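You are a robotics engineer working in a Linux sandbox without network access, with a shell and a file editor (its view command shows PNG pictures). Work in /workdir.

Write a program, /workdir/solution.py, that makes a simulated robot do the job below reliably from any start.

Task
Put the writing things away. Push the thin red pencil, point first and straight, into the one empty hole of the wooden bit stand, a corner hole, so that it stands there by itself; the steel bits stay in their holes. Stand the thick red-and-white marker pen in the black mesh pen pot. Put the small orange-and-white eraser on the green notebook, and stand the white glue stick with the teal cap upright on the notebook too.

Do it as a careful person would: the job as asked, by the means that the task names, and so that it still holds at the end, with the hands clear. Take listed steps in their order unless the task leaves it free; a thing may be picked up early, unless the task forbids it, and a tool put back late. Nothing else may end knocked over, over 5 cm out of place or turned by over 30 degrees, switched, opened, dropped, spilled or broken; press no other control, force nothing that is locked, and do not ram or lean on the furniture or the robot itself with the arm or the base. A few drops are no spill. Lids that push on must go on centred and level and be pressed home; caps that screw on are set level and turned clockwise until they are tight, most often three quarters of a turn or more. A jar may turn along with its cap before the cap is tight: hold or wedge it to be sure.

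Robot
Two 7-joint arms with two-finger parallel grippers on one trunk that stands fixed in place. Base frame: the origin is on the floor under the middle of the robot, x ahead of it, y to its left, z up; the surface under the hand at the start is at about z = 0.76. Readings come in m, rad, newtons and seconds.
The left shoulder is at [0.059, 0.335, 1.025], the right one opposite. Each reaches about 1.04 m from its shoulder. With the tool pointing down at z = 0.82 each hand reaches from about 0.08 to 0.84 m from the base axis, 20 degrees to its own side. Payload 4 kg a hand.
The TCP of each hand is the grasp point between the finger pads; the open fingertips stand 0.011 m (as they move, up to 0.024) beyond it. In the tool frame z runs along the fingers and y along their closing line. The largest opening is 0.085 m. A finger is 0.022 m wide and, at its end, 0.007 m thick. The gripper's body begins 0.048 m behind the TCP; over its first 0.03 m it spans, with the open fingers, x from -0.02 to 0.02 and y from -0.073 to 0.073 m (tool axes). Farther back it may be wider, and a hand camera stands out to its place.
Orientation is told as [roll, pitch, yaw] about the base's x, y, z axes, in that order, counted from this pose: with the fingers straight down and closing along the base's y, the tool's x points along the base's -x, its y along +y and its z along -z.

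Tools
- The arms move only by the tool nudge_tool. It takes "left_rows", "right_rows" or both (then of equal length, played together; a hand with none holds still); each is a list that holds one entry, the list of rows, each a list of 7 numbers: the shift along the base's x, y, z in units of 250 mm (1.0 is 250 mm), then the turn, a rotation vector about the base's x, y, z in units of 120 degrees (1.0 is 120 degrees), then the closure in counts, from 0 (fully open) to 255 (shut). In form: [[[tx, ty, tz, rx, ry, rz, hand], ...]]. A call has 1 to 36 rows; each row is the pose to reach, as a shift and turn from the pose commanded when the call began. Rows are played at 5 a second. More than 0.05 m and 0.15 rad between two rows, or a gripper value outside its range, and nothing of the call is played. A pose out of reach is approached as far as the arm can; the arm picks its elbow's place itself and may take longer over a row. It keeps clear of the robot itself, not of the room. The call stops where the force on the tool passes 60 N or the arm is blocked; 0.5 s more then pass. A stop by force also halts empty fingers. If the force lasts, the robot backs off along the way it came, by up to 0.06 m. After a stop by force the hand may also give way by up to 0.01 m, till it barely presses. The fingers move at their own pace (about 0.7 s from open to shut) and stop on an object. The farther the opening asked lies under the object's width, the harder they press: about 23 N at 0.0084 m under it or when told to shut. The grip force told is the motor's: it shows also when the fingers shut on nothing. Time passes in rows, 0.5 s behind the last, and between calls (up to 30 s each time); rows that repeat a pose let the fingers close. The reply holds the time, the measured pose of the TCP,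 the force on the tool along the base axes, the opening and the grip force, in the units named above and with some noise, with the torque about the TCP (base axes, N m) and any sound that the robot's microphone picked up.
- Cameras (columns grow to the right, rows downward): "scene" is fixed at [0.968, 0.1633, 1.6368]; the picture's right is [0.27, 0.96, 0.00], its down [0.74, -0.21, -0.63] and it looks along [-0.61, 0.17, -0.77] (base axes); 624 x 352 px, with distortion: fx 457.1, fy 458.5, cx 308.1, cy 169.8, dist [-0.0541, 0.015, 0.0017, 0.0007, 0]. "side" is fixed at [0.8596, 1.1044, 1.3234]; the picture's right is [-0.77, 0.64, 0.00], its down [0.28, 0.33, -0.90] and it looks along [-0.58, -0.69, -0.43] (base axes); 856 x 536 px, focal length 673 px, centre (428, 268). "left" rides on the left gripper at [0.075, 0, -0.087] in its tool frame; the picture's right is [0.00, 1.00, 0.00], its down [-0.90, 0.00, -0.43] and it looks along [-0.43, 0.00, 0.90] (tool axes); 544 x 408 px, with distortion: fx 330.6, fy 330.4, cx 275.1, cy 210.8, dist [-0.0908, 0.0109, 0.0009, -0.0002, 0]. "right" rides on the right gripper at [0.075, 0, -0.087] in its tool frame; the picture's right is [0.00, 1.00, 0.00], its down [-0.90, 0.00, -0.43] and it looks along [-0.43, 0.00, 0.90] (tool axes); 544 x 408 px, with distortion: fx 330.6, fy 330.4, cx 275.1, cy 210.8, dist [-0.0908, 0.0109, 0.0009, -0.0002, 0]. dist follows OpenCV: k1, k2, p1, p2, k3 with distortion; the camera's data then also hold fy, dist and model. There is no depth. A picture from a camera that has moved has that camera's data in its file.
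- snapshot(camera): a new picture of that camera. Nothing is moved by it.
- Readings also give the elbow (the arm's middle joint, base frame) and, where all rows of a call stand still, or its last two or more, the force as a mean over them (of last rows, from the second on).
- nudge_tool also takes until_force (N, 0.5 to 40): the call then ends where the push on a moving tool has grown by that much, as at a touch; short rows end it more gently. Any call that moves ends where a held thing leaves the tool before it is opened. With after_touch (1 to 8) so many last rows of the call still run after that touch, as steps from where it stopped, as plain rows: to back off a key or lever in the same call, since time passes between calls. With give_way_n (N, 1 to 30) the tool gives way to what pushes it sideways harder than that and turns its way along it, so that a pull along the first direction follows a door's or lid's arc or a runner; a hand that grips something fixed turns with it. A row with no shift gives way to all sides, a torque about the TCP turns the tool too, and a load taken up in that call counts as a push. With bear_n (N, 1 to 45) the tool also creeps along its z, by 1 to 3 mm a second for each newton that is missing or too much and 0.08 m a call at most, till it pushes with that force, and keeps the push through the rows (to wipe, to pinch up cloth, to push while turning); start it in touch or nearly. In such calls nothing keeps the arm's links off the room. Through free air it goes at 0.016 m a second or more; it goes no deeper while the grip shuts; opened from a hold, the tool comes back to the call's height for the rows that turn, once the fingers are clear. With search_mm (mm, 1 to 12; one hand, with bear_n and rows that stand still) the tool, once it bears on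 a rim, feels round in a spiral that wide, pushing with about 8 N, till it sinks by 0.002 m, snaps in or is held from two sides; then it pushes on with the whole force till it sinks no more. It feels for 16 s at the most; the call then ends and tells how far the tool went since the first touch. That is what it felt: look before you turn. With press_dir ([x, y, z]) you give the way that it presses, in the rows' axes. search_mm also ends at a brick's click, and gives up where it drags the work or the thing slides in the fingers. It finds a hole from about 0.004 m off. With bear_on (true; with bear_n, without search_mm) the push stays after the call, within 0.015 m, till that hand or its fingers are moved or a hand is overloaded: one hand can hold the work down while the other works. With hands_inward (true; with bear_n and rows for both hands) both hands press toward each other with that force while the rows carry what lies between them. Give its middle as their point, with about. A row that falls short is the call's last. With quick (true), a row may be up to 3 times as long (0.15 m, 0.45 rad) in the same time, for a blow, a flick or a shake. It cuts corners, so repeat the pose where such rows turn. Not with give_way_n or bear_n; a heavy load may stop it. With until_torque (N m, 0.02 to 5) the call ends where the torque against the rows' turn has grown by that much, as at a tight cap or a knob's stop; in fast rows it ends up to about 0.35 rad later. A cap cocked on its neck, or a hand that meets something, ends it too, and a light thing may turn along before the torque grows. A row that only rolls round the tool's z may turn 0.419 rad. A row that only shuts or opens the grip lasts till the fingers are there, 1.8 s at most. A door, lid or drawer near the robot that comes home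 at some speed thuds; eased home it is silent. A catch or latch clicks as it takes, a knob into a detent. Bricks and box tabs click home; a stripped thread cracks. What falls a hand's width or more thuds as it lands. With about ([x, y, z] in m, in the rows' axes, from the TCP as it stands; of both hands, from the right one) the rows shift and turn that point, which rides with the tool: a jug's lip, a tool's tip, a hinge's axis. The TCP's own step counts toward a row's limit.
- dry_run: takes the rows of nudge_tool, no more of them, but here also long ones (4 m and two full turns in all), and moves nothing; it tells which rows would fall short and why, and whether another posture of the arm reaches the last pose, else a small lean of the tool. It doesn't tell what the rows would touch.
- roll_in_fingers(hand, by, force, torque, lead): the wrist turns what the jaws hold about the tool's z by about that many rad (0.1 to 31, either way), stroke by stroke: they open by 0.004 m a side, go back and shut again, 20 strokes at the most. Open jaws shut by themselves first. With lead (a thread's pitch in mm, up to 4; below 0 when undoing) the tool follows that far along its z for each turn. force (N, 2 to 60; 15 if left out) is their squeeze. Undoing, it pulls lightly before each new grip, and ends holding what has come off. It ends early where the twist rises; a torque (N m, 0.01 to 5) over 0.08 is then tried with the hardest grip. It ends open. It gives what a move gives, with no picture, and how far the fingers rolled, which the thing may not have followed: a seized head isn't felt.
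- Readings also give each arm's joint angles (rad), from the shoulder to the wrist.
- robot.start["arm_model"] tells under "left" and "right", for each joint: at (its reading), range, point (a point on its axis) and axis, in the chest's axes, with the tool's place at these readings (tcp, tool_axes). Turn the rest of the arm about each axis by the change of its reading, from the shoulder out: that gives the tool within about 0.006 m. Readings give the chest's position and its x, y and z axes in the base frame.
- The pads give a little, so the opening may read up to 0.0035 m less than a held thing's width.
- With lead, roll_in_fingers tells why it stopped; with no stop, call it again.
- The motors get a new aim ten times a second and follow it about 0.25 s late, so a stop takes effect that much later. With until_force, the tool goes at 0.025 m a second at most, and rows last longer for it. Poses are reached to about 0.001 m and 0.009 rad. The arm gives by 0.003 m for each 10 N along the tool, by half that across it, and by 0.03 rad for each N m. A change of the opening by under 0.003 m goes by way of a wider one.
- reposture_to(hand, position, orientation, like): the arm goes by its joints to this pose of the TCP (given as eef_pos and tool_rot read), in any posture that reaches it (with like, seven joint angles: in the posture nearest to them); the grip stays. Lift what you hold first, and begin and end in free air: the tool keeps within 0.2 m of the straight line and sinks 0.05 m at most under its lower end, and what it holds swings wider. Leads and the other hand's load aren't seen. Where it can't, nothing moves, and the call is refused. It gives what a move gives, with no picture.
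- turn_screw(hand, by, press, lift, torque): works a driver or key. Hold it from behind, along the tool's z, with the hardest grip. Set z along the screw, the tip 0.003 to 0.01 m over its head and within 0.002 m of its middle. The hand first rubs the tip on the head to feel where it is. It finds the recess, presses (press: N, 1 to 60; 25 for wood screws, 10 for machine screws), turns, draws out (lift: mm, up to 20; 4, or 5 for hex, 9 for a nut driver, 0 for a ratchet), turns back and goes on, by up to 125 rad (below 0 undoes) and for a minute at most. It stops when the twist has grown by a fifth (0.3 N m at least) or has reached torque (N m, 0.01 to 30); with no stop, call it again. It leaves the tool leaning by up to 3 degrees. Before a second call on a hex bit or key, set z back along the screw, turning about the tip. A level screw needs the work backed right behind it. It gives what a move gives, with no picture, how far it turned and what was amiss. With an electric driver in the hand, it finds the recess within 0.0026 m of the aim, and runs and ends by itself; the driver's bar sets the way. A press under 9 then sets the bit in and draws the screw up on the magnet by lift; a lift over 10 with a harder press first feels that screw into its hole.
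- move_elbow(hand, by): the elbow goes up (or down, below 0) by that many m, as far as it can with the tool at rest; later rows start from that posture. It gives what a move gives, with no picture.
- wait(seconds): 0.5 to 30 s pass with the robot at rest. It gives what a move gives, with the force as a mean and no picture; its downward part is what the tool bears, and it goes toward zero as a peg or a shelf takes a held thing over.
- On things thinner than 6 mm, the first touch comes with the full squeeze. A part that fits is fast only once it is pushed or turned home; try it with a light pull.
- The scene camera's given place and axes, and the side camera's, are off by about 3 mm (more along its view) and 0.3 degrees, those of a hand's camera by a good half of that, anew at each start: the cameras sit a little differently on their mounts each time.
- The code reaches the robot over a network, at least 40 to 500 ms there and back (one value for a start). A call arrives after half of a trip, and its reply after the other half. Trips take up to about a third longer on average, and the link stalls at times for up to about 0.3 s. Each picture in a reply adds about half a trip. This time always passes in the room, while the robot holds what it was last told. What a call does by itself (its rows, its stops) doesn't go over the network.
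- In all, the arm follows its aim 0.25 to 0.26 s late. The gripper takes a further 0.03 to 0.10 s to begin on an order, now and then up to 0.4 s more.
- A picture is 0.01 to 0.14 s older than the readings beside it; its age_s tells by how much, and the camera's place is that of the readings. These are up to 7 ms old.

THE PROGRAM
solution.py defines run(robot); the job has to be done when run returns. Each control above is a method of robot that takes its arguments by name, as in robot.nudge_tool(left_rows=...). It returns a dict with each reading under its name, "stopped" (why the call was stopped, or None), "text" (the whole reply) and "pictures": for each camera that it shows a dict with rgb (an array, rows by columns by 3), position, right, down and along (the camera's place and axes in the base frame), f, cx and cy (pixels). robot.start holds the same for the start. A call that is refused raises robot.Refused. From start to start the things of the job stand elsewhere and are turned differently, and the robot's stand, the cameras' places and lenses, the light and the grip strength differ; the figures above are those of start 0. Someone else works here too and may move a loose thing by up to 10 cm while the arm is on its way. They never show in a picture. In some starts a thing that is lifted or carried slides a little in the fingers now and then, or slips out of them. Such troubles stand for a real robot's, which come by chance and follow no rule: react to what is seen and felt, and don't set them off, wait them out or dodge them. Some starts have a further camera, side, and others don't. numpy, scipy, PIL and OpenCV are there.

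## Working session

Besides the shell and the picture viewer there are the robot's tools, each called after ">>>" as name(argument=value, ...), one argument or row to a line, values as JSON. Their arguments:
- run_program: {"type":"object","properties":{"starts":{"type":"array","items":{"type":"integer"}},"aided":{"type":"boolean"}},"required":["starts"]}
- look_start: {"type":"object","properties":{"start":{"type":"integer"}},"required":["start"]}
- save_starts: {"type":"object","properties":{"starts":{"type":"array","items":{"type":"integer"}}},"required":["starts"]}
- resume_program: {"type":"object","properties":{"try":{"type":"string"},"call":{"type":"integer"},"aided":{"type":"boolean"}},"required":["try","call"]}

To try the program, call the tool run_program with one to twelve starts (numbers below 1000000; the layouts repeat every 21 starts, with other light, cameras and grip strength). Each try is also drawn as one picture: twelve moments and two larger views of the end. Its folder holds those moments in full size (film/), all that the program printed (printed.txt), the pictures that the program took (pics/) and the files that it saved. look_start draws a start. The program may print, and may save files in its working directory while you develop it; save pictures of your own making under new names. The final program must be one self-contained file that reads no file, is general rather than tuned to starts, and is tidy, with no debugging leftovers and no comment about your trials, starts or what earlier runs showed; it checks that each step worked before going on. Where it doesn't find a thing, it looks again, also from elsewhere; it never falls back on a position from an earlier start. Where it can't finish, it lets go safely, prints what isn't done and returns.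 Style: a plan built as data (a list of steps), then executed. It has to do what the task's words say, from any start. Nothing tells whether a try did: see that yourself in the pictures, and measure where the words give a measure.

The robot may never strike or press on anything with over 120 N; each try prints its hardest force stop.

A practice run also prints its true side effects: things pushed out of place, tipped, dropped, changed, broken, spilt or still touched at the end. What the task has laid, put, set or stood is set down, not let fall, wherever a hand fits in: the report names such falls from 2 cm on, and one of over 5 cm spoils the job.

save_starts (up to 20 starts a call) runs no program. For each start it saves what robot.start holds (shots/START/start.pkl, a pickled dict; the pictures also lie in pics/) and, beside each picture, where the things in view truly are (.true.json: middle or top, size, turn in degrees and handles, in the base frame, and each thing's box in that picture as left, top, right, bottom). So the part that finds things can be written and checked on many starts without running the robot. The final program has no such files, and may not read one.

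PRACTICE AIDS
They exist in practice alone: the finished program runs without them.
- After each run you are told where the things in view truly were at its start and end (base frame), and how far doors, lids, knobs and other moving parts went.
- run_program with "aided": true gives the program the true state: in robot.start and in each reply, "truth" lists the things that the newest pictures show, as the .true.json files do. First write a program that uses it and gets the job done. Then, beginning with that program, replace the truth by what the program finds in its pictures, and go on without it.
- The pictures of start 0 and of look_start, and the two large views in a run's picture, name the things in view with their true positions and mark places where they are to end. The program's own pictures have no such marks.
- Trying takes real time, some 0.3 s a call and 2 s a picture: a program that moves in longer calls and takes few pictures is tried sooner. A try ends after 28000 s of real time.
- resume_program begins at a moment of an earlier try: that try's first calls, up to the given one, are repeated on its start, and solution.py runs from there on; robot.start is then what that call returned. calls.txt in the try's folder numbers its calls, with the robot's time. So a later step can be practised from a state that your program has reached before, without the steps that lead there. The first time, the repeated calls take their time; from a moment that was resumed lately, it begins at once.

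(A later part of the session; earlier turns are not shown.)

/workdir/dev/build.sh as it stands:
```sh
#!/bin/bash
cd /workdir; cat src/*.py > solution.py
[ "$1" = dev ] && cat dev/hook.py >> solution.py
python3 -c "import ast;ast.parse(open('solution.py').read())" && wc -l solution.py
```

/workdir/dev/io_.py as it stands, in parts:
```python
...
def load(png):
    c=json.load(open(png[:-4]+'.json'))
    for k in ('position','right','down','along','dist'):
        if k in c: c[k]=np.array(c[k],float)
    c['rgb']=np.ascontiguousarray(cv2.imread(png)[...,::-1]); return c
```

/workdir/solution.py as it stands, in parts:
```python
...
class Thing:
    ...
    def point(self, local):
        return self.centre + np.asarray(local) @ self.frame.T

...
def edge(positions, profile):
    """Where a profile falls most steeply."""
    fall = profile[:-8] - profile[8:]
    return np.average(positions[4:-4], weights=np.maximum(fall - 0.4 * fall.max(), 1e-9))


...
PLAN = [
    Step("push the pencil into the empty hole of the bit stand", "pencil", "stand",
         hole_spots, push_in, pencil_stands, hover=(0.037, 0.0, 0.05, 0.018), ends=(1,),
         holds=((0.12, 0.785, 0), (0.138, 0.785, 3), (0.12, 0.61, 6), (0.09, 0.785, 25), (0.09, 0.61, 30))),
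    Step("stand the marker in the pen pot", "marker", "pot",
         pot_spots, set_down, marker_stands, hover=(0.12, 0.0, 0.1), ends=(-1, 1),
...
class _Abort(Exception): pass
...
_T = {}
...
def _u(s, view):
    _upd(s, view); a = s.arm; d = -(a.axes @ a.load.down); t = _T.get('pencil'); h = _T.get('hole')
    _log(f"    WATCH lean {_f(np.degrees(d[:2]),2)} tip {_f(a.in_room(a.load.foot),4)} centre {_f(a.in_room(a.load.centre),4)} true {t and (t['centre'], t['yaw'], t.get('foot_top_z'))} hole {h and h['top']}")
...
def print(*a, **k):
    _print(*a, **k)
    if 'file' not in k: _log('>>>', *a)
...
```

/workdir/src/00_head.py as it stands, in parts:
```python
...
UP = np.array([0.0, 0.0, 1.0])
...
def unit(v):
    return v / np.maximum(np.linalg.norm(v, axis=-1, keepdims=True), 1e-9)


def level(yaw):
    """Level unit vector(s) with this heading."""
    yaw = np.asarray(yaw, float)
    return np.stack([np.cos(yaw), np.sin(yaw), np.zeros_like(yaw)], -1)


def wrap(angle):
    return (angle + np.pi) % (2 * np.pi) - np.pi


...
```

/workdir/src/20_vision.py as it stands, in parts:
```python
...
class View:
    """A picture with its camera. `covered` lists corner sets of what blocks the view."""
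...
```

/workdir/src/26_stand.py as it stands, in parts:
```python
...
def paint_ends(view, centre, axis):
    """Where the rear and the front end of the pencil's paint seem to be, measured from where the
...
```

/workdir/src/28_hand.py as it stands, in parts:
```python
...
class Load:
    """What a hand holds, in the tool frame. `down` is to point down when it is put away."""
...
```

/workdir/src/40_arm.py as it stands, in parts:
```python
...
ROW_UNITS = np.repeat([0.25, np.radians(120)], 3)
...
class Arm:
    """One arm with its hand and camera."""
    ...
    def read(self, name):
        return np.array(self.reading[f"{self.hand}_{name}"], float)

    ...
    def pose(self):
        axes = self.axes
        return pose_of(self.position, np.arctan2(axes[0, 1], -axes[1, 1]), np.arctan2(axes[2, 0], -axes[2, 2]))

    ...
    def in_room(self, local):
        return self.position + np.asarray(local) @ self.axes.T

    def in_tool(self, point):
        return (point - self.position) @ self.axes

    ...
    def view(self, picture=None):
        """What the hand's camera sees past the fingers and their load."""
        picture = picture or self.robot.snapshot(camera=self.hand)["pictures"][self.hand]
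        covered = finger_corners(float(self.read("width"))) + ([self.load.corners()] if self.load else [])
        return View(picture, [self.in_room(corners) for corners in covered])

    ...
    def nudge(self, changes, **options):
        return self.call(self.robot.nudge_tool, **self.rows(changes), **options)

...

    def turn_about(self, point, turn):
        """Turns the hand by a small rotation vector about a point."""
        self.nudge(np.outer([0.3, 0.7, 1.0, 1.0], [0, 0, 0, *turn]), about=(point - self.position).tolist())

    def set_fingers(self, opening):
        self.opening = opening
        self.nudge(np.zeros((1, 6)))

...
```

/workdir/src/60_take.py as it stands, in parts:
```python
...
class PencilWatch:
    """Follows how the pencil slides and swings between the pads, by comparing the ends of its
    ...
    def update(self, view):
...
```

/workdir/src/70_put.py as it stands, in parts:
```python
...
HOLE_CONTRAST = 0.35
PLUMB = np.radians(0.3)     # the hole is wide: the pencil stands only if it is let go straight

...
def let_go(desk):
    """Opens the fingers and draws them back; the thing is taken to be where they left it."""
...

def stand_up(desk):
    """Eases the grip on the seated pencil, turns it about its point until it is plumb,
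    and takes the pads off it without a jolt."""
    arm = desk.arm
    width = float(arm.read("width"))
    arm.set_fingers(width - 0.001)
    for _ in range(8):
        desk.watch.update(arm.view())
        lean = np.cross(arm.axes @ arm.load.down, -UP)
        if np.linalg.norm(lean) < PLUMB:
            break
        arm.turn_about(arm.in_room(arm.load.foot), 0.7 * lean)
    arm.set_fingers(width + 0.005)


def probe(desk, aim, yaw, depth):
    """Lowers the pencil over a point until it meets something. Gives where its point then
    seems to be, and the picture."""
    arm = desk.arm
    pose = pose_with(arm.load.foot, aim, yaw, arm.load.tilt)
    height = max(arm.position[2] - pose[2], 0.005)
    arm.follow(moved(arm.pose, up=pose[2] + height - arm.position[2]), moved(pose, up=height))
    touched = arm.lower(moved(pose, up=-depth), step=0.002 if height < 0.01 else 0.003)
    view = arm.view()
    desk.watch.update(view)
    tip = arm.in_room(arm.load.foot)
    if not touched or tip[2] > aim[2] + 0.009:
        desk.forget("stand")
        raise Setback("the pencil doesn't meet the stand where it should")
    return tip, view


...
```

```bash
cd /workdir && head -5 runs/017_start27/calls.txt | cut -c1-150; wc -l runs/017_start27/calls.txt; tail -22 runs/017_start27/calls.txt | cut -c1-110; ls runs/017_start27; grep -n "WATCH\|^#2[0-9]\|^#3[0-9]" runs/016_start27/log.txt | cut -c1-170 | head -30; sed -n 20,32p runs/016_start27/calls.txt | cut -c1-100
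```

```text
1 1.7 s dry_run
2 6.8 s nudge_tool
3 7.2 s dry_run
4 9.4 s nudge_tool
5 9.4 s snapshot
38 runs/017_start27/calls.txt
17 26.6 s dry_run
18 30.1 s nudge_tool
19 33.8 s nudge_tool
20 33.8 s snapshot
21 35.3 s nudge_tool
22 38.4 s nudge_tool
23 38.5 s snapshot
24 40.0 s nudge_tool
25 42.7 s nudge_tool
26 42.8 s snapshot
27 44.2 s nudge_tool
28 44.3 s snapshot
29 45.7 s nudge_tool
30 45.8 s snapshot
31 46.8 s nudge_tool
32 46.9 s snapshot
33 48.5 s wait
34 48.6 s snapshot
35 49.7 s nudge_tool
36 49.8 s snapshot
37 51.4 s wait
38 51.5 s snapshot
calls.txt
film
film.png
pics
printed.txt
solution.py
38:#20 snap left
44:    WATCH lean [-0.92 -0.21] tip [0.4785 0.5283 0.8065] centre [0.4771 0.5280 0.8925] true ([0.477, 0.528, 0.893], -16.0, [0.807, 0.979]) hole [0.457, 0.478, 0.77]
45:#21 t35.5 nudge l n4 p[0.4452 0.5004 0.9378] y90 t-45 w0.0073 f[-0.3 -0.5 0.0] q[-0.5 1.4 -0.2 1.5 -0.9]
46:#22 t38.6 nudge l n15 uf p[0.4447 0.4994 0.9081] y89 t-46 w0.0073 f[-0.5 0.3 1.2] q[-0.5 1.4 -0.2 1.4 -0.9] STOP stopped in row 12 (left hand): the force on the tool c
47:#23 snap left
50:    WATCH lean [-0.79 0.16] tip [0.4464 0.4780 0.7784] centre [0.4452 0.4782 0.8644] true ([0.445, 0.478, 0.865], -40.0, [0.779, 0.951]) hole [0.457, 0.478, 0.77]
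52:#24 t40.2 nudge l n4 p[0.4555 0.4995 0.9134] y90 t-46 w0.0073 f[-0.1 0.5 0.0] q[-0.5 1.4 -0.2 1.5 -0.9]
53:#25 t42.9 nudge l n11 uf p[0.4565 0.4988 0.8992] y90 t-46 w0.0067 f[1.1 0.1 0.9] q[-0.5 1.4 -0.2 1.4 -0.9] STOP stopped in row 11 (left hand): the force on the tool ch
54:#26 snap left
57:    WATCH lean [-0.44 -0.15] tip [0.4584 0.4780 0.7693] centre [0.4577 0.4778 0.8553] true ([0.457, 0.477, 0.856], -15.0, [0.77, 0.942]) hole [0.457, 0.478, 0.77]
58:#27 t44.5 nudge l n4 p[0.4565 0.5000 0.8991] y90 t-46 w0.0067 f[0.9 0.4 0.5] q[-0.5 1.4 -0.2 1.4 -0.9]
59:#28 snap left
61:    WATCH lean [-0.17 0.08] tip [0.4576 0.4787 0.7693] centre [0.4574 0.4789 0.8553] true ([0.457, 0.478, 0.856], -40.0, [0.77, 0.942]) hole [0.457, 0.478, 0.77]
63:#29 t45.8 nudge l n1 p[0.4566 0.5000 0.8991] y90 t-46 w0.0281 f[-0.4 -0.6 0.8] q[-0.5 1.4 -0.2 1.4 -0.9]
64:#30 t47.4 nudge l n5 p[0.4574 0.5568 0.9845] y90 t-46 w0.0281 f[0.1 0.5 0.2] q[-0.5 1.1 -0.2 1.7 -0.9]
65:#31 snap left
68:#33 t51.4 nudge l n14 p[0.4569 0.3188 1.0310] y90 t41 w0.0281 f[0.1 -0.6 -0.6] q[-0.5 1.6 0.7 1.6 -2.4]
69:#34 snap left
71:#35 snap scene
72:#36 snap side
76:#38 t55.1 nudge l n9 p[0.5688 0.3428 0.8991] y132 t26 w0.0339 f[0.0 0.3 -0.7] q[-0.3 1.1 0.5 1.6 -2.6]
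77:#39 snap left
98:    WATCH lean [3.11 -3.63] tip [0.4296 0.5372 0.7884] centre [0.4343 0.5318 0.8741] true ([0.425, 0.54, 0.896], 134.0, [0.811, 0.981]) hole [0.457, 0.478, 0.77]
104:    WATCH lean [-0.53 -0.22] tip [0.4671 0.4862 0.7656] centre [0.4663 0.4858 0.8516] true ([0.455, 0.495, 0.873], 131.0, [0.787, 0.959]) hole [0.457, 0.478, 0.77]
20 34.0 s snapshot
21 35.5 s nudge_tool
22 38.6 s nudge_tool
23 38.7 s snapshot
24 40.2 s nudge_tool
25 42.9 s nudge_tool
26 43.0 s snapshot
27 44.5 s nudge_tool
28 44.5 s snapshot
29 45.8 s nudge_tool
30 47.4 s nudge_tool
31 47.5 s snapshot
32 48.0 s dry_run
```

```bash
cd /workdir && cat > dev/explib.py <<'E'

# ==== experiment helpers
class X:
    def __init__(s, robot, h='left'):
        s.r, s.h, s.reading = robot, h, robot.start
        s.w = robot.start[h + '_width']; s.o = 0.0; s.hole = None
    def mv(s, d=(0,0,0), n=3, o=None, hold=0, **k):
        if o is not None: s.o = o
        c = min(255, round((0.0852 - s.o) * 3000))
        d = np.array(list(d) + [0] * (6 - len(d)), float) / ROW_UNITS
        rows = [[*(d * (i + 1) / n), c] for i in range(n)] + [[*d, c]] * hold
        s.reading = s.r.nudge_tool(**{s.h + '_rows': [rows]}, **k); return s.reading
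    def look(s, tag=''):
        r = s.r.snapshot(camera=s.h); T = {t['name']: t for t in r['truth']}
        p = T.get('pencil')
        for n, t in T.items():
            if 'hole' in n: s.hole = np.array(t['top'])
        v = View(r['pictures'][s.h]); off = (np.array(p['centre']) - s.hole)[:2] * 1e3 if p else np.array([99, 99])
        s.fell = np.linalg.norm(off) > 8
        try:
            along, beside = paint_ends(v, s.hole + 0.086 * UP, -UP)
            lat = np.degrees(np.diff(beside)[0] / np.diff(along)[0])
        except Exception as e: along = beside = np.zeros(2); lat = np.nan
        R = s.reading; h = s.h
        print(f"{tag} t{R['time_s']} tcp {np.round((np.array(R[h+'_eef_pos'])-s.hole)*1e3,1)} w{R[h+'_width']*1e3:.1f} f{R[h+'_force']} off {off.round()} dir {p and (p['yaw'])%360-180:.0f} lat {lat:.2f} front {beside[1]*1e3:.2f} ends {np.round(along*1e3,2)}")
        return lat
E
cat > dev/expA.py <<'E'
def run(robot):
    x = X(robot); x.look('held')
    x.mv(n=1, o=x.w - 0.001); x.look('light')
    x.mv(n=1, o=x.w + 0.006); x.look('open')
    if x.fell: return
    x.mv((0.0015, 0, 0), n=4); x.look('near')
    for i in range(14):
        x.mv((0.0003, 0, 0), n=3); x.look('push')
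        if x.fell: return
E
cat src/00_head.py src/10_things.py src/20_vision.py src/26_stand.py src/28_hand.py src/30_model.py src/40_arm.py dev/explib.py > dev/expbase.py; cat dev/expbase.py dev/expA.py > solution.py; head -8 runs/017_start27/solution.py >/dev/null
```

```text
(no output)
```

>>> resume_program(
  try="016_start27",
  call=27,
  aided=true,
)

```text
start 27: the program ran to its end; ended at 47 s after 5 calls; force stops 0; side effects: pencil is still touched; picture: runs/019_start27/film.png
truly, at the start (base frame, m): pencil middle [0.37, 0.4, 0.764], turned -90.0 degrees; stand hole for the size eight star bit top [0.457, 0.478, 0.77], turned -90.0 degrees; marker pen middle [0.37, 0.6, 0.769], turned -90.0 degrees; pen pot middle [0.483, 0.148, 0.809], turned 71.0 degrees; eraser middle [0.519, 0.877, 0.766], turned 43.0 degrees; notebook middle [0.654, 0.596, 0.766], turned -86.0 degrees; glue stick middle [0.438, 0.255, 0.808], turned 176.0 degrees; size fifteen star bit middle [0.457, 0.43, 0.783], turned 0.0 degrees; size ten star bit middle [0.457, 0.454, 0.783], turned 0.0 degrees; size twenty star bit middle [0.457, 0.406, 0.783], turned 0.0 degrees; three millimetre hex bit middle [0.483, 0.43, 0.783], turned 0.0 degrees; small cross bit middle [0.457, 0.382, 0.783], turned 0.0 degrees; two and a half millimetre hex bit middle [0.483, 0.454, 0.783], turned 0.0 degrees; four millimetre hex bit middle [0.483, 0.406, 0.783], turned 0.0 degrees; two millimetre hex bit middle [0.483, 0.478, 0.783], turned 0.0 degrees; narrow flat bit middle [0.483, 0.382, 0.783], turned 0.0 degrees
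truly, at the end (base frame, m): pencil middle [0.455, 0.504, 0.852], turned -86.0 degrees; stand hole for the size eight star bit top [0.457, 0.478, 0.77], turned -90.0 degrees; marker pen middle [0.37, 0.6, 0.769], turned -90.0 degrees; pen pot middle [0.483, 0.148, 0.809], turned 71.0 degrees; eraser middle [0.519, 0.877, 0.766], turned 43.0 degrees; notebook middle [0.654, 0.596, 0.766], turned -86.0 degrees; glue stick middle [0.438, 0.255, 0.808], turned 176.0 degrees; two millimetre hex bit middle [0.483, 0.478, 0.783], turned 3.0 degrees; size ten star bit middle [0.457, 0.454, 0.783], turned 3.0 degrees; two and a half millimetre hex bit middle [0.483, 0.454, 0.783], turned 3.0 degrees; size fifteen star bit middle [0.457, 0.43, 0.783], turned 3.0 degrees; three millimetre hex bit middle [0.483, 0.43, 0.783], turned 3.0 degrees; bit stand middle [0.47, 0.43, 0.769], turned -90.0 degrees; size twenty star bit middle [0.457, 0.406, 0.783], turned 3.0 degrees; four millimetre hex bit middle [0.483, 0.406, 0.783], turned 3.0 degrees; small cross bit middle [0.457, 0.382, 0.783], turned 3.0 degrees
held t44.2 tcp [ -0.2  21.4 128.6] w6.6 f[0.1, -0.1, 0.3] off [0. 0.] dir 99 lat 0.01 front 0.39 ends [-60.97  71.37]
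light t45.2 tcp [ -0.2  21.3 128.6] w6.6 f[0.0, 0.0, -0.3] off [0. 0.] dir 104 lat 0.05 front 0.46 ends [-60.93  71.35]
open t46.4 tcp [ -0.2  21.4 128.8] w12.5 f[-0.2, -0.9, 0.4] off [-2. 26.] dir 94 lat 1.82 front 0.56 ends [-53.78  75.3 ]
```

```bash
cd /workdir && cat >> dev/explib.py <<'E'
    def plumb(s, step=0.0003, flips=1):
        last = s.dir
        for i in range(14):
            s.mv(-step * level(s.dir), n=2); s.look(' servo')
            if abs(wrap(s.dir - last)) > 1.6:
                flips -= 1; step /= 2; last = s.dir
                if flips == 0: return
E
sed -i 's/        s.fell = np.linalg.norm(off) > 8/        s.fell = np.linalg.norm(off) > 8; s.dir = np.radians(p["yaw"] + 180) if p else 0/' dev/explib.py
cat > dev/expA.py <<'E'
def run(robot):
    x = X(robot); x.look('held')
    x.mv(n=1, o=x.w - 0.001); x.look('light'); x.plumb(flips=2)
    x.mv(n=1, o=x.w + 0.006); x.look('open')
    if x.fell: return
    x.mv((0.0015, 0, 0), n=4); x.look('near')
    for i in range(14):
        x.mv((0.0003, 0, 0), n=3); x.look('push')
        if x.fell: return
E
cat > dev/mkexp.sh <<'E'
#!/bin/bash
cd /workdir; cat src/00_head.py src/10_things.py src/20_vision.py src/26_stand.py src/28_hand.py src/30_model.py src/40_arm.py dev/explib.py dev/$1.py > solution.py
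E
chmod +x dev/mkexp.sh; dev/mkexp.sh expA
```

```text
(no output)
```

>>> resume_program(
  try="016_start27",
  call=27,
  aided=true,
)

```text
start 27: the program ran to its end; ended at 55 s after 19 calls; force stops 0; side effects: pencil is still touched; picture: runs/020_start27/film.png
truly, at the start (base frame, m): pencil middle [0.37, 0.4, 0.764], turned -90.0 degrees; stand hole for the size eight star bit top [0.457, 0.478, 0.77], turned -90.0 degrees; marker pen middle [0.37, 0.6, 0.769], turned -90.0 degrees; pen pot middle [0.483, 0.148, 0.809], turned 71.0 degrees; eraser middle [0.519, 0.877, 0.766], turned 43.0 degrees; notebook middle [0.654, 0.596, 0.766], turned -86.0 degrees; glue stick middle [0.438, 0.255, 0.808], turned 176.0 degrees; size fifteen star bit middle [0.457, 0.43, 0.783], turned 0.0 degrees; size ten star bit middle [0.457, 0.454, 0.783], turned 0.0 degrees; size twenty star bit middle [0.457, 0.406, 0.783], turned 0.0 degrees; three millimetre hex bit middle [0.483, 0.43, 0.783], turned 0.0 degrees; small cross bit middle [0.457, 0.382, 0.783], turned 0.0 degrees; two and a half millimetre hex bit middle [0.483, 0.454, 0.783], turned 0.0 degrees; four millimetre hex bit middle [0.483, 0.406, 0.783], turned 0.0 degrees; two millimetre hex bit middle [0.483, 0.478, 0.783], turned 0.0 degrees; narrow flat bit middle [0.483, 0.382, 0.783], turned 0.0 degrees
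truly, at the end (base frame, m): pencil middle [0.458, 0.504, 0.852], turned -90.0 degrees; stand hole for the size eight star bit top [0.457, 0.478, 0.77], turned -90.0 degrees; marker pen middle [0.37, 0.6, 0.769], turned -90.0 degrees; pen pot middle [0.483, 0.148, 0.809], turned 71.0 degrees; eraser middle [0.519, 0.877, 0.766], turned 43.0 degrees; notebook middle [0.654, 0.596, 0.766], turned -86.0 degrees; glue stick middle [0.438, 0.255, 0.808], turned 176.0 degrees; two millimetre hex bit middle [0.483, 0.478, 0.783], turned 8.0 degrees; size ten star bit middle [0.457, 0.454, 0.783], turned 8.0 degrees; two and a half millimetre hex bit middle [0.483, 0.454, 0.783], turned 8.0 degrees; size fifteen star bit middle [0.457, 0.43, 0.783], turned 8.0 degrees; three millimetre hex bit middle [0.483, 0.43, 0.783], turned 8.0 degrees; bit stand middle [0.47, 0.43, 0.769], turned -90.0 degrees; size twenty star bit middle [0.457, 0.406, 0.783], turned 8.0 degrees; four millimetre hex bit middle [0.483, 0.406, 0.783], turned 8.0 degrees; small cross bit middle [0.457, 0.382, 0.783], turned 8.0 degrees
held t44.2 tcp [ -0.2  21.4 128.6] w6.6 f[0.1, -0.1, 0.3] off [0. 0.] dir 99 lat 0.02 front 0.39 ends [-60.97  71.51]
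light t45.2 tcp [ -0.2  21.3 128.6] w6.6 f[0.0, 0.0, -0.3] off [0. 0.] dir 104 lat 0.08 front 0.47 ends [-60.89  71.44]
 servo t46.4 tcp [  0.9  21.3 129. ] w6.6 f[-0.3, -1.0, 0.1] off [1. 0.] dir 95 lat 0.03 front 1.46 ends [-60.89  71.48]
 servo t47.5 tcp [  0.8  21.3 128.9] w6.6 f[-0.3, 0.2, -0.2] off [1. 0.] dir 98 lat 0.04 front 1.41 ends [-60.87  71.62]
 servo t48.7 tcp [  0.7  20.1 129.7] w6.6 f[0.3, -0.2, 0.2] off [ 1. -1.] dir -169 lat 0.03 front 1.27 ends [-62.    70.48]
 servo t49.8 tcp [  0.8  20.3 129.8] w6.6 f[-0.9, 0.2, -0.3] off [ 1. -1.] dir 176 lat 0.08 front 1.44 ends [-61.81  70.95]
 servo t51.0 tcp [  0.9  20.4 128.8] w6.6 f[-0.4, -0.4, 0.8] off [ 1. -1.] dir -159 lat 0.08 front 1.57 ends [-60.91  71.89]
 servo t52.1 tcp [  0.8  20.4 128.8] w6.6 f[0.2, 0.3, 0.5] off [ 1. -1.] dir -150 lat 0.02 front 1.52 ends [-60.92  71.92]
 servo t53.4 tcp [  1.9  20.6 128.8] w6.6 f[0.3, -0.3, 0.1] off [ 2. -1.] dir 14 lat -0.50 front 1.51 ends [-60.82  72.  ]
open t54.8 tcp [  2.   20.9 129.3] w12.5 f[0.0, -0.5, 0.6] off [ 1. 26.] dir 90 lat 0.31 front 1.49 ends [-53.51  75.96]
```

```bash
cd /workdir && cat > dev/expA.py <<'E'
def run(robot):
    x = X(robot); x.look('held')
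    x.mv((0, 0, 0.0015)); x.look('up')
    for i in range(3):
        x.mv((0.0012, 0, 0)); x.look('side')
    x.mv((0, 0, -0.0025), n=4); x.look('down')
    x.mv(n=1, o=x.w - 0.001); x.look('light')
    x.mv((0.002, 0, 0, 0, 0.035, 0)); x.look('lean')
    x.mv(n=1, o=x.w + 0.012); x.look('open')
    if x.fell: return
    robot.wait(seconds=10); x.look('10s')
E
dev/mkexp.sh expA
```

```text
(no output)
```

>>> resume_program(
  try="016_start27",
  call=27,
  aided=true,
)

```text
start 27: the program ran to its end; ended at 66 s after 19 calls; force stops 0; side effects: none; picture: runs/021_start27/film.png
truly, at the start (base frame, m): pencil middle [0.37, 0.4, 0.764], turned -90.0 degrees; stand hole for the size eight star bit top [0.457, 0.478, 0.77], turned -90.0 degrees; marker pen middle [0.37, 0.6, 0.769], turned -90.0 degrees; pen pot middle [0.483, 0.148, 0.809], turned 71.0 degrees; eraser middle [0.519, 0.877, 0.766], turned 43.0 degrees; notebook middle [0.654, 0.596, 0.766], turned -86.0 degrees; glue stick middle [0.438, 0.255, 0.808], turned 176.0 degrees; size fifteen star bit middle [0.457, 0.43, 0.783], turned 0.0 degrees; size ten star bit middle [0.457, 0.454, 0.783], turned 0.0 degrees; size twenty star bit middle [0.457, 0.406, 0.783], turned 0.0 degrees; three millimetre hex bit middle [0.483, 0.43, 0.783], turned 0.0 degrees; small cross bit middle [0.457, 0.382, 0.783], turned 0.0 degrees; two and a half millimetre hex bit middle [0.483, 0.454, 0.783], turned 0.0 degrees; four millimetre hex bit middle [0.483, 0.406, 0.783], turned 0.0 degrees; two millimetre hex bit middle [0.483, 0.478, 0.783], turned 0.0 degrees; narrow flat bit middle [0.483, 0.382, 0.783], turned 0.0 degrees
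truly, at the end (base frame, m): pencil middle [0.462, 0.478, 0.856], turned -164.0 degrees; stand hole for the size eight star bit top [0.46, 0.478, 0.77], turned -91.0 degrees; marker pen middle [0.37, 0.6, 0.769], turned -90.0 degrees; pen pot middle [0.483, 0.148, 0.809], turned 71.0 degrees; eraser middle [0.519, 0.877, 0.766], turned 43.0 degrees; notebook middle [0.654, 0.596, 0.766], turned -86.0 degrees; glue stick middle [0.438, 0.255, 0.808], turned 176.0 degrees; two millimetre hex bit middle [0.486, 0.478, 0.783], turned -1.0 degrees; size ten star bit middle [0.459, 0.454, 0.783], turned -1.0 degrees; two and a half millimetre hex bit middle [0.485, 0.454, 0.783], turned -1.0 degrees; size fifteen star bit middle [0.459, 0.43, 0.783], turned -1.0 degrees; three millimetre hex bit middle [0.485, 0.43, 0.783], turned -1.0 degrees; bit stand middle [0.472, 0.43, 0.769], turned -91.0 degrees; size twenty star bit middle [0.458, 0.406, 0.783], turned -1.0 degrees; four millimetre hex bit middle [0.484, 0.406, 0.783], turned -1.0 degrees; small cross bit middle [0.458, 0.382, 0.783], turned -1.0 degrees
held t44.2 tcp [ -0.2  21.4 128.6] w6.6 f[0.1, -0.1, 0.3] off [0. 0.] dir 99 lat 0.01 front 0.37 ends [-60.99  71.44]
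up t45.6 tcp [ -0.2  21.2 130.9] w6.6 f[0.1, -0.8, -0.9] off [0. 0.] dir 104 lat 0.07 front 0.47 ends [-62.98  69.66]
side t47.0 tcp [  0.9  21.4 130.8] w6.6 f[1.2, -0.1, -0.1] off [1. 0.] dir 104 lat 0.04 front 1.32 ends [-62.84  69.51]
side t48.3 tcp [  1.5  21.4 130.9] w6.6 f[-1.2, -0.2, 0.2] off [1. 0.] dir 70 lat -0.20 front 1.70 ends [-62.72  70.02]
side t49.7 tcp [  2.4  20.6 130.8] w6.6 f[-0.4, 0.8, 0.7] off [ 2. -1.] dir 37 lat -0.44 front 2.09 ends [-63.16  69.3 ]
down t51.2 tcp [  1.5  21.2 128.6] w6.6 f[-0.9, 0.6, 3.1] off [1. 0.] dir 37 lat -0.46 front 0.97 ends [-60.92  71.78]
light t52.7 tcp [  1.6  21.1 128.6] w6.6 f[-0.4, 0.5, 3.1] off [1. 0.] dir 29 lat -0.58 front 0.88 ends [-60.86  71.9 ]
lean t54.0 tcp [  2.7  20.8 128.4] w6.6 f[0.0, -0.4, 3.1] off [2. 0.] dir 11 lat -1.16 front 1.03 ends [-60.64  72.01]
open t55.2 tcp [  2.7  20.8 127.9] w18.2 f[0.2, 0.4, -0.6] off [2. 0.] dir 16 lat -1.11 front 1.22 ends [-60.71  72.43]
10s t55.2 tcp [  2.7  20.8 127.9] w18.2 f[0.2, 0.4, -0.6] off [2. 0.] dir 16 lat -1.07 front 1.26 ends [-60.75  72.23]
```

```bash
cd /workdir && tail -5 runs/021_start27/calls.txt; cat > dev/expA.py <<'E'
def run(robot):
    x = X(robot); x.o = 0.0186; x.look('stands')
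    x.mv((0.005, 0, 0), n=5); x.look('near')
    for i in range(14):
        x.mv((0.0012, 0, 0), n=4); x.look('push')
        if x.fell: return
E
dev/mkexp.sh expA
```

```text
42 54.1 s snapshot
43 55.2 s nudge_tool
44 55.3 s snapshot
45 66.0 s wait
46 66.0 s snapshot
```

>>> resume_program(
  try="021_start27",
  call=45,
  aided=true,
)

```text
start 27: the program ran to its end; ended at 71 s after 7 calls; force stops 0; side effects: pencil is still touched; picture: runs/022_start27/film.png
truly, at the start (base frame, m): pencil middle [0.37, 0.4, 0.764], turned -90.0 degrees; stand hole for the size eight star bit top [0.457, 0.478, 0.77], turned -90.0 degrees; marker pen middle [0.37, 0.6, 0.769], turned -90.0 degrees; pen pot middle [0.483, 0.148, 0.809], turned 71.0 degrees; eraser middle [0.519, 0.877, 0.766], turned 43.0 degrees; notebook middle [0.654, 0.596, 0.766], turned -86.0 degrees; glue stick middle [0.438, 0.255, 0.808], turned 176.0 degrees; size fifteen star bit middle [0.457, 0.43, 0.783], turned 0.0 degrees; size ten star bit middle [0.457, 0.454, 0.783], turned 0.0 degrees; size twenty star bit middle [0.457, 0.406, 0.783], turned 0.0 degrees; three millimetre hex bit middle [0.483, 0.43, 0.783], turned 0.0 degrees; small cross bit middle [0.457, 0.382, 0.783], turned 0.0 degrees; two and a half millimetre hex bit middle [0.483, 0.454, 0.783], turned 0.0 degrees; four millimetre hex bit middle [0.483, 0.406, 0.783], turned 0.0 degrees; two millimetre hex bit middle [0.483, 0.478, 0.783], turned 0.0 degrees; narrow flat bit middle [0.483, 0.382, 0.783], turned 0.0 degrees
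truly, at the end (base frame, m): pencil middle [0.471, 0.48, 0.855], turned -165.0 degrees; stand hole for the size eight star bit top [0.46, 0.478, 0.77], turned -91.0 degrees; marker pen middle [0.37, 0.6, 0.769], turned -90.0 degrees; pen pot middle [0.483, 0.148, 0.809], turned 71.0 degrees; eraser middle [0.519, 0.877, 0.766], turned 43.0 degrees; notebook middle [0.654, 0.596, 0.766], turned -86.0 degrees; glue stick middle [0.438, 0.255, 0.808], turned 176.0 degrees; two millimetre hex bit middle [0.486, 0.478, 0.783], turned -1.0 degrees; size ten star bit middle [0.459, 0.454, 0.783], turned -1.0 degrees; two and a half millimetre hex bit middle [0.485, 0.454, 0.783], turned -1.0 degrees; size fifteen star bit middle [0.459, 0.43, 0.783], turned -1.0 degrees; three millimetre hex bit middle [0.485, 0.43, 0.783], turned -1.0 degrees; bit stand middle [0.472, 0.43, 0.769], turned -91.0 degrees; size twenty star bit middle [0.458, 0.406, 0.783], turned -1.0 degrees; four millimetre hex bit middle [0.484, 0.406, 0.783], turned -1.0 degrees; small cross bit middle [0.458, 0.382, 0.783], turned -1.0 degrees
stands t65.9 tcp [  3.1  21.3 127.9] w18.7 f[0.1, -0.2, 0.1] off [3. 0.] dir 23 lat -1.45 front 1.22 ends [-60.75  71.97]
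near t67.6 tcp [  8.3  22.1 128.1] w18.7 f[-0.2, 0.2, -0.9] off [3. 0.] dir 23 lat -1.56 front 1.15 ends [-60.9   72.16]
push t69.2 tcp [  8.3  21.  128.4] w18.7 f[1.2, -0.1, 0.0] off [3. 0.] dir 23 lat -1.55 front 1.00 ends [-60.81  72.26]
push t70.7 tcp [ 10.4  21.4 128.3] w18.7 f[-0.7, -0.2, 0.3] off [11.  2.] dir 15 lat -5.95 front 1.73 ends [-60.3   72.65]
```

```bash
cd /workdir && sed -i 's/^        print(f"{tag} t/        s.lat = -lat; s.front = beside[1]; s.ends = along\n        s.inp = abs(lat) * np.sin(s.dir) \/ max(abs(np.cos(s.dir)), 0.05)\n        if tag is not None: print(f"{tag} t/' dev/explib.py && cat > dev/expA.py <<'E'
def run(robot):
    x = X(robot); x.look(None); rng = np.random.default_rng(SEED)
    def st(): return f"({x.lat:.2f},{x.inp:.2f})"
    for k in range(14):
        side = 1 if k % 2 else -1
        lat, inp = side * rng.uniform(0.4, 1.3), rng.uniform(-0.3, 0.3)
        if k: x.mv(n=1, o=0.0); x.look(None)
        x.mv((0, 0, 0.003)); x.look(None)
        for i in range(3):
            d = np.radians([lat - x.lat, inp - (x.inp if abs(x.lat) > 0.15 else inp)])
            if i and np.linalg.norm(d) < 0.005: break
            turn = np.array([-d[1], d[0], 0]); x.mv((*np.cross(turn, [0, 0.021, 0.128]), *turn), hold=1); x.look(None)
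        s = f"k{k} aim ({lat:.2f},{inp:.2f}) air {st()}"
        x.mv((side * 0.0035, 0, -0.003), n=5); x.look(None); f = x.reading['left_force']
        s += f" down {st()} z{x.reading['left_eef_pos'][2]*1e3-770:.1f} f{f}"; before = x.lat
        x.mv(n=1, o=x.w + 0.005); x.look(None); s += f" open {st()}"
        if not x.fell and abs(x.lat - before) < 0.6:
            x.mv(n=1, o=x.w + 0.013, hold=3); x.look(None); s += f" wide {st()}" + (" OK" if abs(x.lat - before) < 0.9 and not x.fell else "")
        print(s, "FELL %.0f" % np.degrees(x.dir) if x.fell else "")
        if x.fell: return
SEED = 0
E
dev/mkexp.sh expA
```

```text
(no output)
```

>>> resume_program(
  try="016_start27",
  call=27,
  aided=true,
)

```text
start 27: the program ran to its end; ended at 80 s after 49 calls; force stops 0; side effects: pencil is still touched; picture: runs/023_start27/film.png
truly, at the start (base frame, m): pencil middle [0.37, 0.4, 0.764], turned -90.0 degrees; stand hole for the size eight star bit top [0.457, 0.478, 0.77], turned -90.0 degrees; marker pen middle [0.37, 0.6, 0.769], turned -90.0 degrees; pen pot middle [0.483, 0.148, 0.809], turned 71.0 degrees; eraser middle [0.519, 0.877, 0.766], turned 43.0 degrees; notebook middle [0.654, 0.596, 0.766], turned -86.0 degrees; glue stick middle [0.438, 0.255, 0.808], turned 176.0 degrees; size fifteen star bit middle [0.457, 0.43, 0.783], turned 0.0 degrees; size ten star bit middle [0.457, 0.454, 0.783], turned 0.0 degrees; size twenty star bit middle [0.457, 0.406, 0.783], turned 0.0 degrees; three millimetre hex bit middle [0.483, 0.43, 0.783], turned 0.0 degrees; small cross bit middle [0.457, 0.382, 0.783], turned 0.0 degrees; two and a half millimetre hex bit middle [0.483, 0.454, 0.783], turned 0.0 degrees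; four millimetre hex bit middle [0.483, 0.406, 0.783], turned 0.0 degrees; two millimetre hex bit middle [0.483, 0.478, 0.783], turned 0.0 degrees; narrow flat bit middle [0.483, 0.382, 0.783], turned 0.0 degrees
truly, at the end (base frame, m): pencil middle [0.459, 0.495, 0.854], turned -99.0 degrees; stand hole for the size eight star bit top [0.456, 0.478, 0.77], turned -89.0 degrees; marker pen middle [0.37, 0.6, 0.769], turned -90.0 degrees; pen pot middle [0.483, 0.148, 0.809], turned 71.0 degrees; eraser middle [0.519, 0.877, 0.766], turned 43.0 degrees; notebook middle [0.654, 0.596, 0.766], turned -86.0 degrees; glue stick middle [0.438, 0.255, 0.808], turned 176.0 degrees; two millimetre hex bit middle [0.482, 0.478, 0.783], turned 1.0 degrees; size ten star bit middle [0.456, 0.454, 0.783], turned 1.0 degrees; two and a half millimetre hex bit middle [0.482, 0.454, 0.783], turned 1.0 degrees; size fifteen star bit middle [0.456, 0.43, 0.783], turned 1.0 degrees; three millimetre hex bit middle [0.482, 0.43, 0.783], turned 1.0 degrees; bit stand middle [0.469, 0.43, 0.769], turned -89.0 degrees; size twenty star bit middle [0.457, 0.406, 0.783], turned 1.0 degrees; four millimetre hex bit middle [0.483, 0.406, 0.783], turned 1.0 degrees; small cross bit middle [0.457, 0.382, 0.783], turned 1.0 degrees
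k0 aim (-0.97,-0.14) air (-0.79,-0.07) down (-1.44,-0.20) z129.3 f[0.9, -0.6, 0.7] open (-1.72,-0.27) wide (-1.77,-0.28) OK 
k1 aim (0.44,-0.29) air (0.29,-0.27) down (1.42,-0.15) z129.3 f[0.2, -0.3, 0.7] open (1.30,-0.09) wide (1.24,-0.09) OK 
k2 aim (-1.13,0.25) air (-1.17,0.38) down (-1.45,0.36) z129.1 f[0.7, -1.1, 1.3] open (-1.47,0.40) wide (-1.50,0.40) OK 
k3 aim (0.95,0.14) air (0.90,0.11) down (1.59,0.34) z129.0 f[-0.9, -0.5, 2.5] open (2.54,7.81) FELL 72
```

```bash
cd /workdir && cat > dev/explib2.py <<'E'

# ==== experiment helpers (resume 016_start27 call 27)
class Y:
    def __init__(s, robot):
        s.r = robot; a = s.arm = Arm.__new__(Arm); a.robot, a.hand, a.reading, a.opening, a.load = robot, 'left', robot.start, 0.0, None
        s.w = float(a.read('width')); down = unit(np.array([0.0, -np.radians(0.42), -1]))
        tip = np.array([0.457, 0.478, 0.770]); d = down @ a.axes
        a.load = Load('pencil', a.in_tool(tip - 0.086 * down), d, d, s.w)
        s.watch = PencilWatch(a); s.hole = tip
    def mv(s, d=(0,0,0), n=3, o=None, hold=0, **k):
        if o is not None: s.arm.opening = o
        d = np.array(list(d) + [0] * (6 - len(d)), float)
        s.arm.nudge(np.array([d * (i + 1) / n for i in range(n)] + [d] * hold), **k)
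    def look(s):
        r = s.r.snapshot(camera='left'); T = {t['name']: t for t in r['truth']}; p = T.get('pencil')
        for n, t in T.items():
            if 'hole' in n: s.hole = np.array(t['top'])
        s.off = (np.array(p['centre']) - s.hole)[:2] * 1e3 if p else np.array([99, 99])
        s.fell = np.linalg.norm(s.off) > 8; s.dir = (p['yaw']) % 360 - 180 if p else 0
        try: s.watch.update(s.arm.view(r['pictures']['left']))
        except Setback: pass
        s.lean = np.degrees(-(s.arm.axes @ s.arm.load.down)[:2]); s.tip = (s.arm.in_room(s.arm.load.foot) - s.hole) * 1e3
        return f"({s.lean[0]:.2f},{s.lean[1]:.2f})"
    def free(s): return f"lat{s.lean[0]:.2f} off({s.off[0]:.0f},{s.off[1]:.0f}) d{s.dir:.0f}"
    def aim(s, lean, tol=0.28):
        for i in range(3):
            d = np.radians(np.array(lean) - s.lean)
            if np.linalg.norm(d) < np.radians(tol): break
            s.arm.turn_about(s.arm.in_room(s.arm.load.foot), np.array([-d[1], d[0], 0])); s.look()
E
cat > dev/mkexp2.sh <<'E'
#!/bin/bash
cd /workdir; cat src/00_head.py src/10_things.py src/20_vision.py src/26_stand.py src/28_hand.py src/30_model.py src/40_arm.py src/60_take.py dev/explib2.py dev/$1.py > solution.py
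E
chmod +x dev/mkexp2.sh; cat > dev/expB.py <<'E'
def run(robot):
    x = Y(robot); x.look(); rng = np.random.default_rng(SEED)
    for k in range(12):
        if k: x.mv(n=1, o=0.0); x.look()
        x.mv((0, -0.001 * (k > 0), 0.003)); x.look()
        x.aim((rng.uniform(-0.3, 0.3), 0.0)); s = f"k{k} air {x.look()}"
        x.mv((0, 0.003, -0.002), n=4); s += f" drag {x.look()}"
        for i in range(4):
            if x.lean[1] > 0.85: break
            x.mv((0, 0.0012, -0.0004 * (i < 2)), n=2); s += x.look()
        s += f" d{x.dir:.0f} tip {x.tip.round(1)} f{x.arm.read('force')}"
        x.mv(n=1, o=x.w + 0.005); x.look(); s += f" open {x.free()}"
        if not x.fell:
            x.mv(n=1, o=x.w + 0.013, hold=3); x.look(); s += f" wide {x.free()}"
        print(s, "FELL" if x.fell else "")
        if x.fell: return
SEED = 0
E
dev/mkexp2.sh expB
```

```text
(no output)
```

>>> resume_program(
  try="016_start27",
  call=27,
  aided=true,
)

```text
start 27: the program ran to its end; ended at 144 s after 153 calls; force stops 0; side effects: none; picture: runs/024_start27/film.png
truly, at the start (base frame, m): pencil middle [0.37, 0.4, 0.764], turned -90.0 degrees; stand hole for the size eight star bit top [0.457, 0.478, 0.77], turned -90.0 degrees; marker pen middle [0.37, 0.6, 0.769], turned -90.0 degrees; pen pot middle [0.483, 0.148, 0.809], turned 71.0 degrees; eraser middle [0.519, 0.877, 0.766], turned 43.0 degrees; notebook middle [0.654, 0.596, 0.766], turned -86.0 degrees; glue stick middle [0.438, 0.255, 0.808], turned 176.0 degrees; size fifteen star bit middle [0.457, 0.43, 0.783], turned 0.0 degrees; size ten star bit middle [0.457, 0.454, 0.783], turned 0.0 degrees; size twenty star bit middle [0.457, 0.406, 0.783], turned 0.0 degrees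; three millimetre hex bit middle [0.483, 0.43, 0.783], turned 0.0 degrees; small cross bit middle [0.457, 0.382, 0.783], turned 0.0 degrees; two and a half millimetre hex bit middle [0.483, 0.454, 0.783], turned 0.0 degrees; four millimetre hex bit middle [0.483, 0.406, 0.783], turned 0.0 degrees; two millimetre hex bit middle [0.483, 0.478, 0.783], turned 0.0 degrees; narrow flat bit middle [0.483, 0.382, 0.783], turned 0.0 degrees
truly, at the end (base frame, m): pencil middle [0.456, 0.535, 0.852], turned -88.0 degrees; stand hole for the size eight star bit top [0.458, 0.509, 0.77], turned -94.0 degrees; marker pen middle [0.37, 0.6, 0.769], turned -90.0 degrees; pen pot middle [0.483, 0.148, 0.809], turned 71.0 degrees; eraser middle [0.519, 0.877, 0.766], turned 43.0 degrees; notebook middle [0.654, 0.596, 0.766], turned -86.0 degrees; glue stick middle [0.438, 0.255, 0.808], turned 176.0 degrees; two millimetre hex bit middle [0.484, 0.508, 0.783], turned -4.0 degrees; size ten star bit middle [0.456, 0.486, 0.783], turned -4.0 degrees; two and a half millimetre hex bit middle [0.482, 0.484, 0.783], turned -4.0 degrees; size fifteen star bit middle [0.455, 0.461, 0.783], turned -3.0 degrees; three millimetre hex bit middle [0.48, 0.459, 0.783], turned -4.0 degrees; bit stand middle [0.467, 0.46, 0.769], turned -94.0 degrees; size twenty star bit middle [0.453, 0.436, 0.783], turned -4.0 degrees; four millimetre hex bit middle [0.478, 0.435, 0.783], turned -4.0 degrees; small cross bit middle [0.451, 0.413, 0.783], turned -4.0 degrees
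k0 air (-0.06,0.23) drag (-0.02,0.28)(0.02,0.74)(0.11,1.27) d89 tip [0.8 1.6 0.1] f[-0.3 -1.1  0.6] open lat0.64 off(2,4) d73 wide lat0.61 off(2,4) d73 
k1 air (-0.04,-0.04) drag (-0.04,-0.09)(0.05,0.49)(-0.06,0.47)(0.02,0.71)(0.06,0.64) d91 tip [-0.1  2.3  0.4] f[-0.3 -0.6  0.7] open lat-0.02 off(-1,4) d89 wide lat0.01 off(-1,4) d89 
k2 air (-0.42,-0.13) drag (-0.43,0.30)(-0.49,0.40)(-0.51,0.29)(-0.50,0.97) d110 tip [ 0.4  1.4 -0.3] f[-0.6 -0.4  0.7] open lat-0.71 off(-1,3) d114 wide lat-0.66 off(-1,3) d114 
k3 air (-0.43,-0.37) drag (-0.49,0.10)(-0.51,-0.13)(-0.44,0.32)(-0.45,0.03)(-0.50,0.49) d121 tip [-0.2  1.3  0.5] f[-0.4 -1.   0.1] open lat-0.54 off(-1,3) d110 wide lat-0.53 off(-1,3) d110 
k4 air (-0.07,-0.39) drag (-0.06,0.10)(0.00,0.45)(-0.05,0.37)(-0.05,0.49)(-0.13,0.57) d95 tip [-0.3  0.7  0.4] f[ 0.4 -0.2  0.2] open lat-0.13 off(0,3) d93 wide lat-0.12 off(0,3) d93 
k5 air (-0.06,-0.70) drag (-0.06,0.14)(0.00,0.31)(-0.00,-0.01)(-0.02,0.11)(-0.12,0.99) d94 tip [-0.1  0.2 -1.1] f[-0.7 -1.1  0.4] open lat-0.08 off(-1,4) d93 wide lat-0.05 off(-1,4) d93 
k6 air (0.11,-0.15) drag (0.02,0.02)(0.04,0.02)(-0.12,0.22)(-0.00,0.19)(0.05,0.08) d96 tip [-0.8  0.1 -1.1] f[-0.2 -0.8 -0.1] open lat-1.52 off(-2,26) d92 FELL
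```

```bash
cd /workdir && python3 - <<'E'
import re
p='src/70_put.py'; s=open(p).read()
a=s.index('def stand_up(desk):'); b=s.index('def probe(')
s=s[:a]+'''def prop_up(desk):
    """The hole is too wide to hold the pencil upright, unless its point lies against the wall and
    it leans a little onto the rim there. So the point is drawn to the wall on the hand's side,
    and kept pressed to it while the lean is set."""
    arm = desk.arm
    near = level(arm.pose[3])
    arm.edge(0.0045 * near + 0.0015 * UP)
    for _ in range(5):
        desk.watch.update(arm.view())
        turn = np.cross(arm.axes @ arm.load.down, -unit(UP + LEAN * near))
        if np.linalg.norm(turn) < 0.35 * LEAN:
            break
        arm.edge(0.001 * near, 0.8 * turn, about=arm.in_room(arm.load.foot))
    arm.set_fingers(arm.load.width + 0.005)


'''+s[b:]
s=s.replace('stand_up(desk)','prop_up(desk)').replace("PLUMB = np.radians(0.3)     # the hole is wide: the pencil stands only if it is let go straight","LEAN = np.radians(1.0)      # of the pencil onto the hole's rim; with twice as much its point would skid")
open(p,'w').write(s)
p='src/40_arm.py'; s=open(p).read()
a=s.index('    def turn_about('); b=s.index('    def set_fingers')
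s=s[:a]+'''    def edge(self, shift, turn=(0.0, 0.0, 0.0), about=None):
        """Makes a small shift, and a small turn (a rotation vector) about a point."""
        options = {} if about is None else {"about": (about - self.position).tolist()}
        self.nudge(np.outer([0.3, 0.6, 0.85, 1.0, 1.0], [*shift, *turn]), **options)

'''+s[b:]
open(p,'w').write(s)
E
cat > dev/hook_pencil.py <<'E'

# ---- single release
del PLAN[1:]
TRIES = 3
_su = prop_up
def prop_up(desk):
    arm = desk.arm; res = []; near = level(arm.pose[3]); side = np.cross(UP, near)
    def off(): d = (np.array(_T['pencil']['centre']) - _T['hole']['top']) * 1e3; return f"off({d@near:.1f},{d@side:.1f}) d{np.degrees(wrap(np.radians(_T['pencil']['yaw'] + 180) - arm.pose[3])):.0f}"
    def spy(s, view):
        _u(s, view); l = np.degrees(-(arm.axes @ arm.load.down)); res.append(f"({l@near:.2f},{l@side:.2f})" + off())
    PencilWatch.update = spy
    _su(desk)
    arm.nudge(np.zeros((2, 6))); arm.view(); res.append('OPEN ' + off())
    let_go(desk); arm.view(); d = np.array(_T['pencil']['centre'][:2]) - _T['hole']['top'][:2]
    print('RELEASE', ' '.join(res[-4:]), 'n', len(res) - 1, 'END', off(), 'STANDS' if np.linalg.norm(d) < 0.007 else 'FELL'); raise _Abort()
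E
dev/build.sh dev && cat dev/hook_pencil.py >> solution.py
```

```text
1603 solution.py
```

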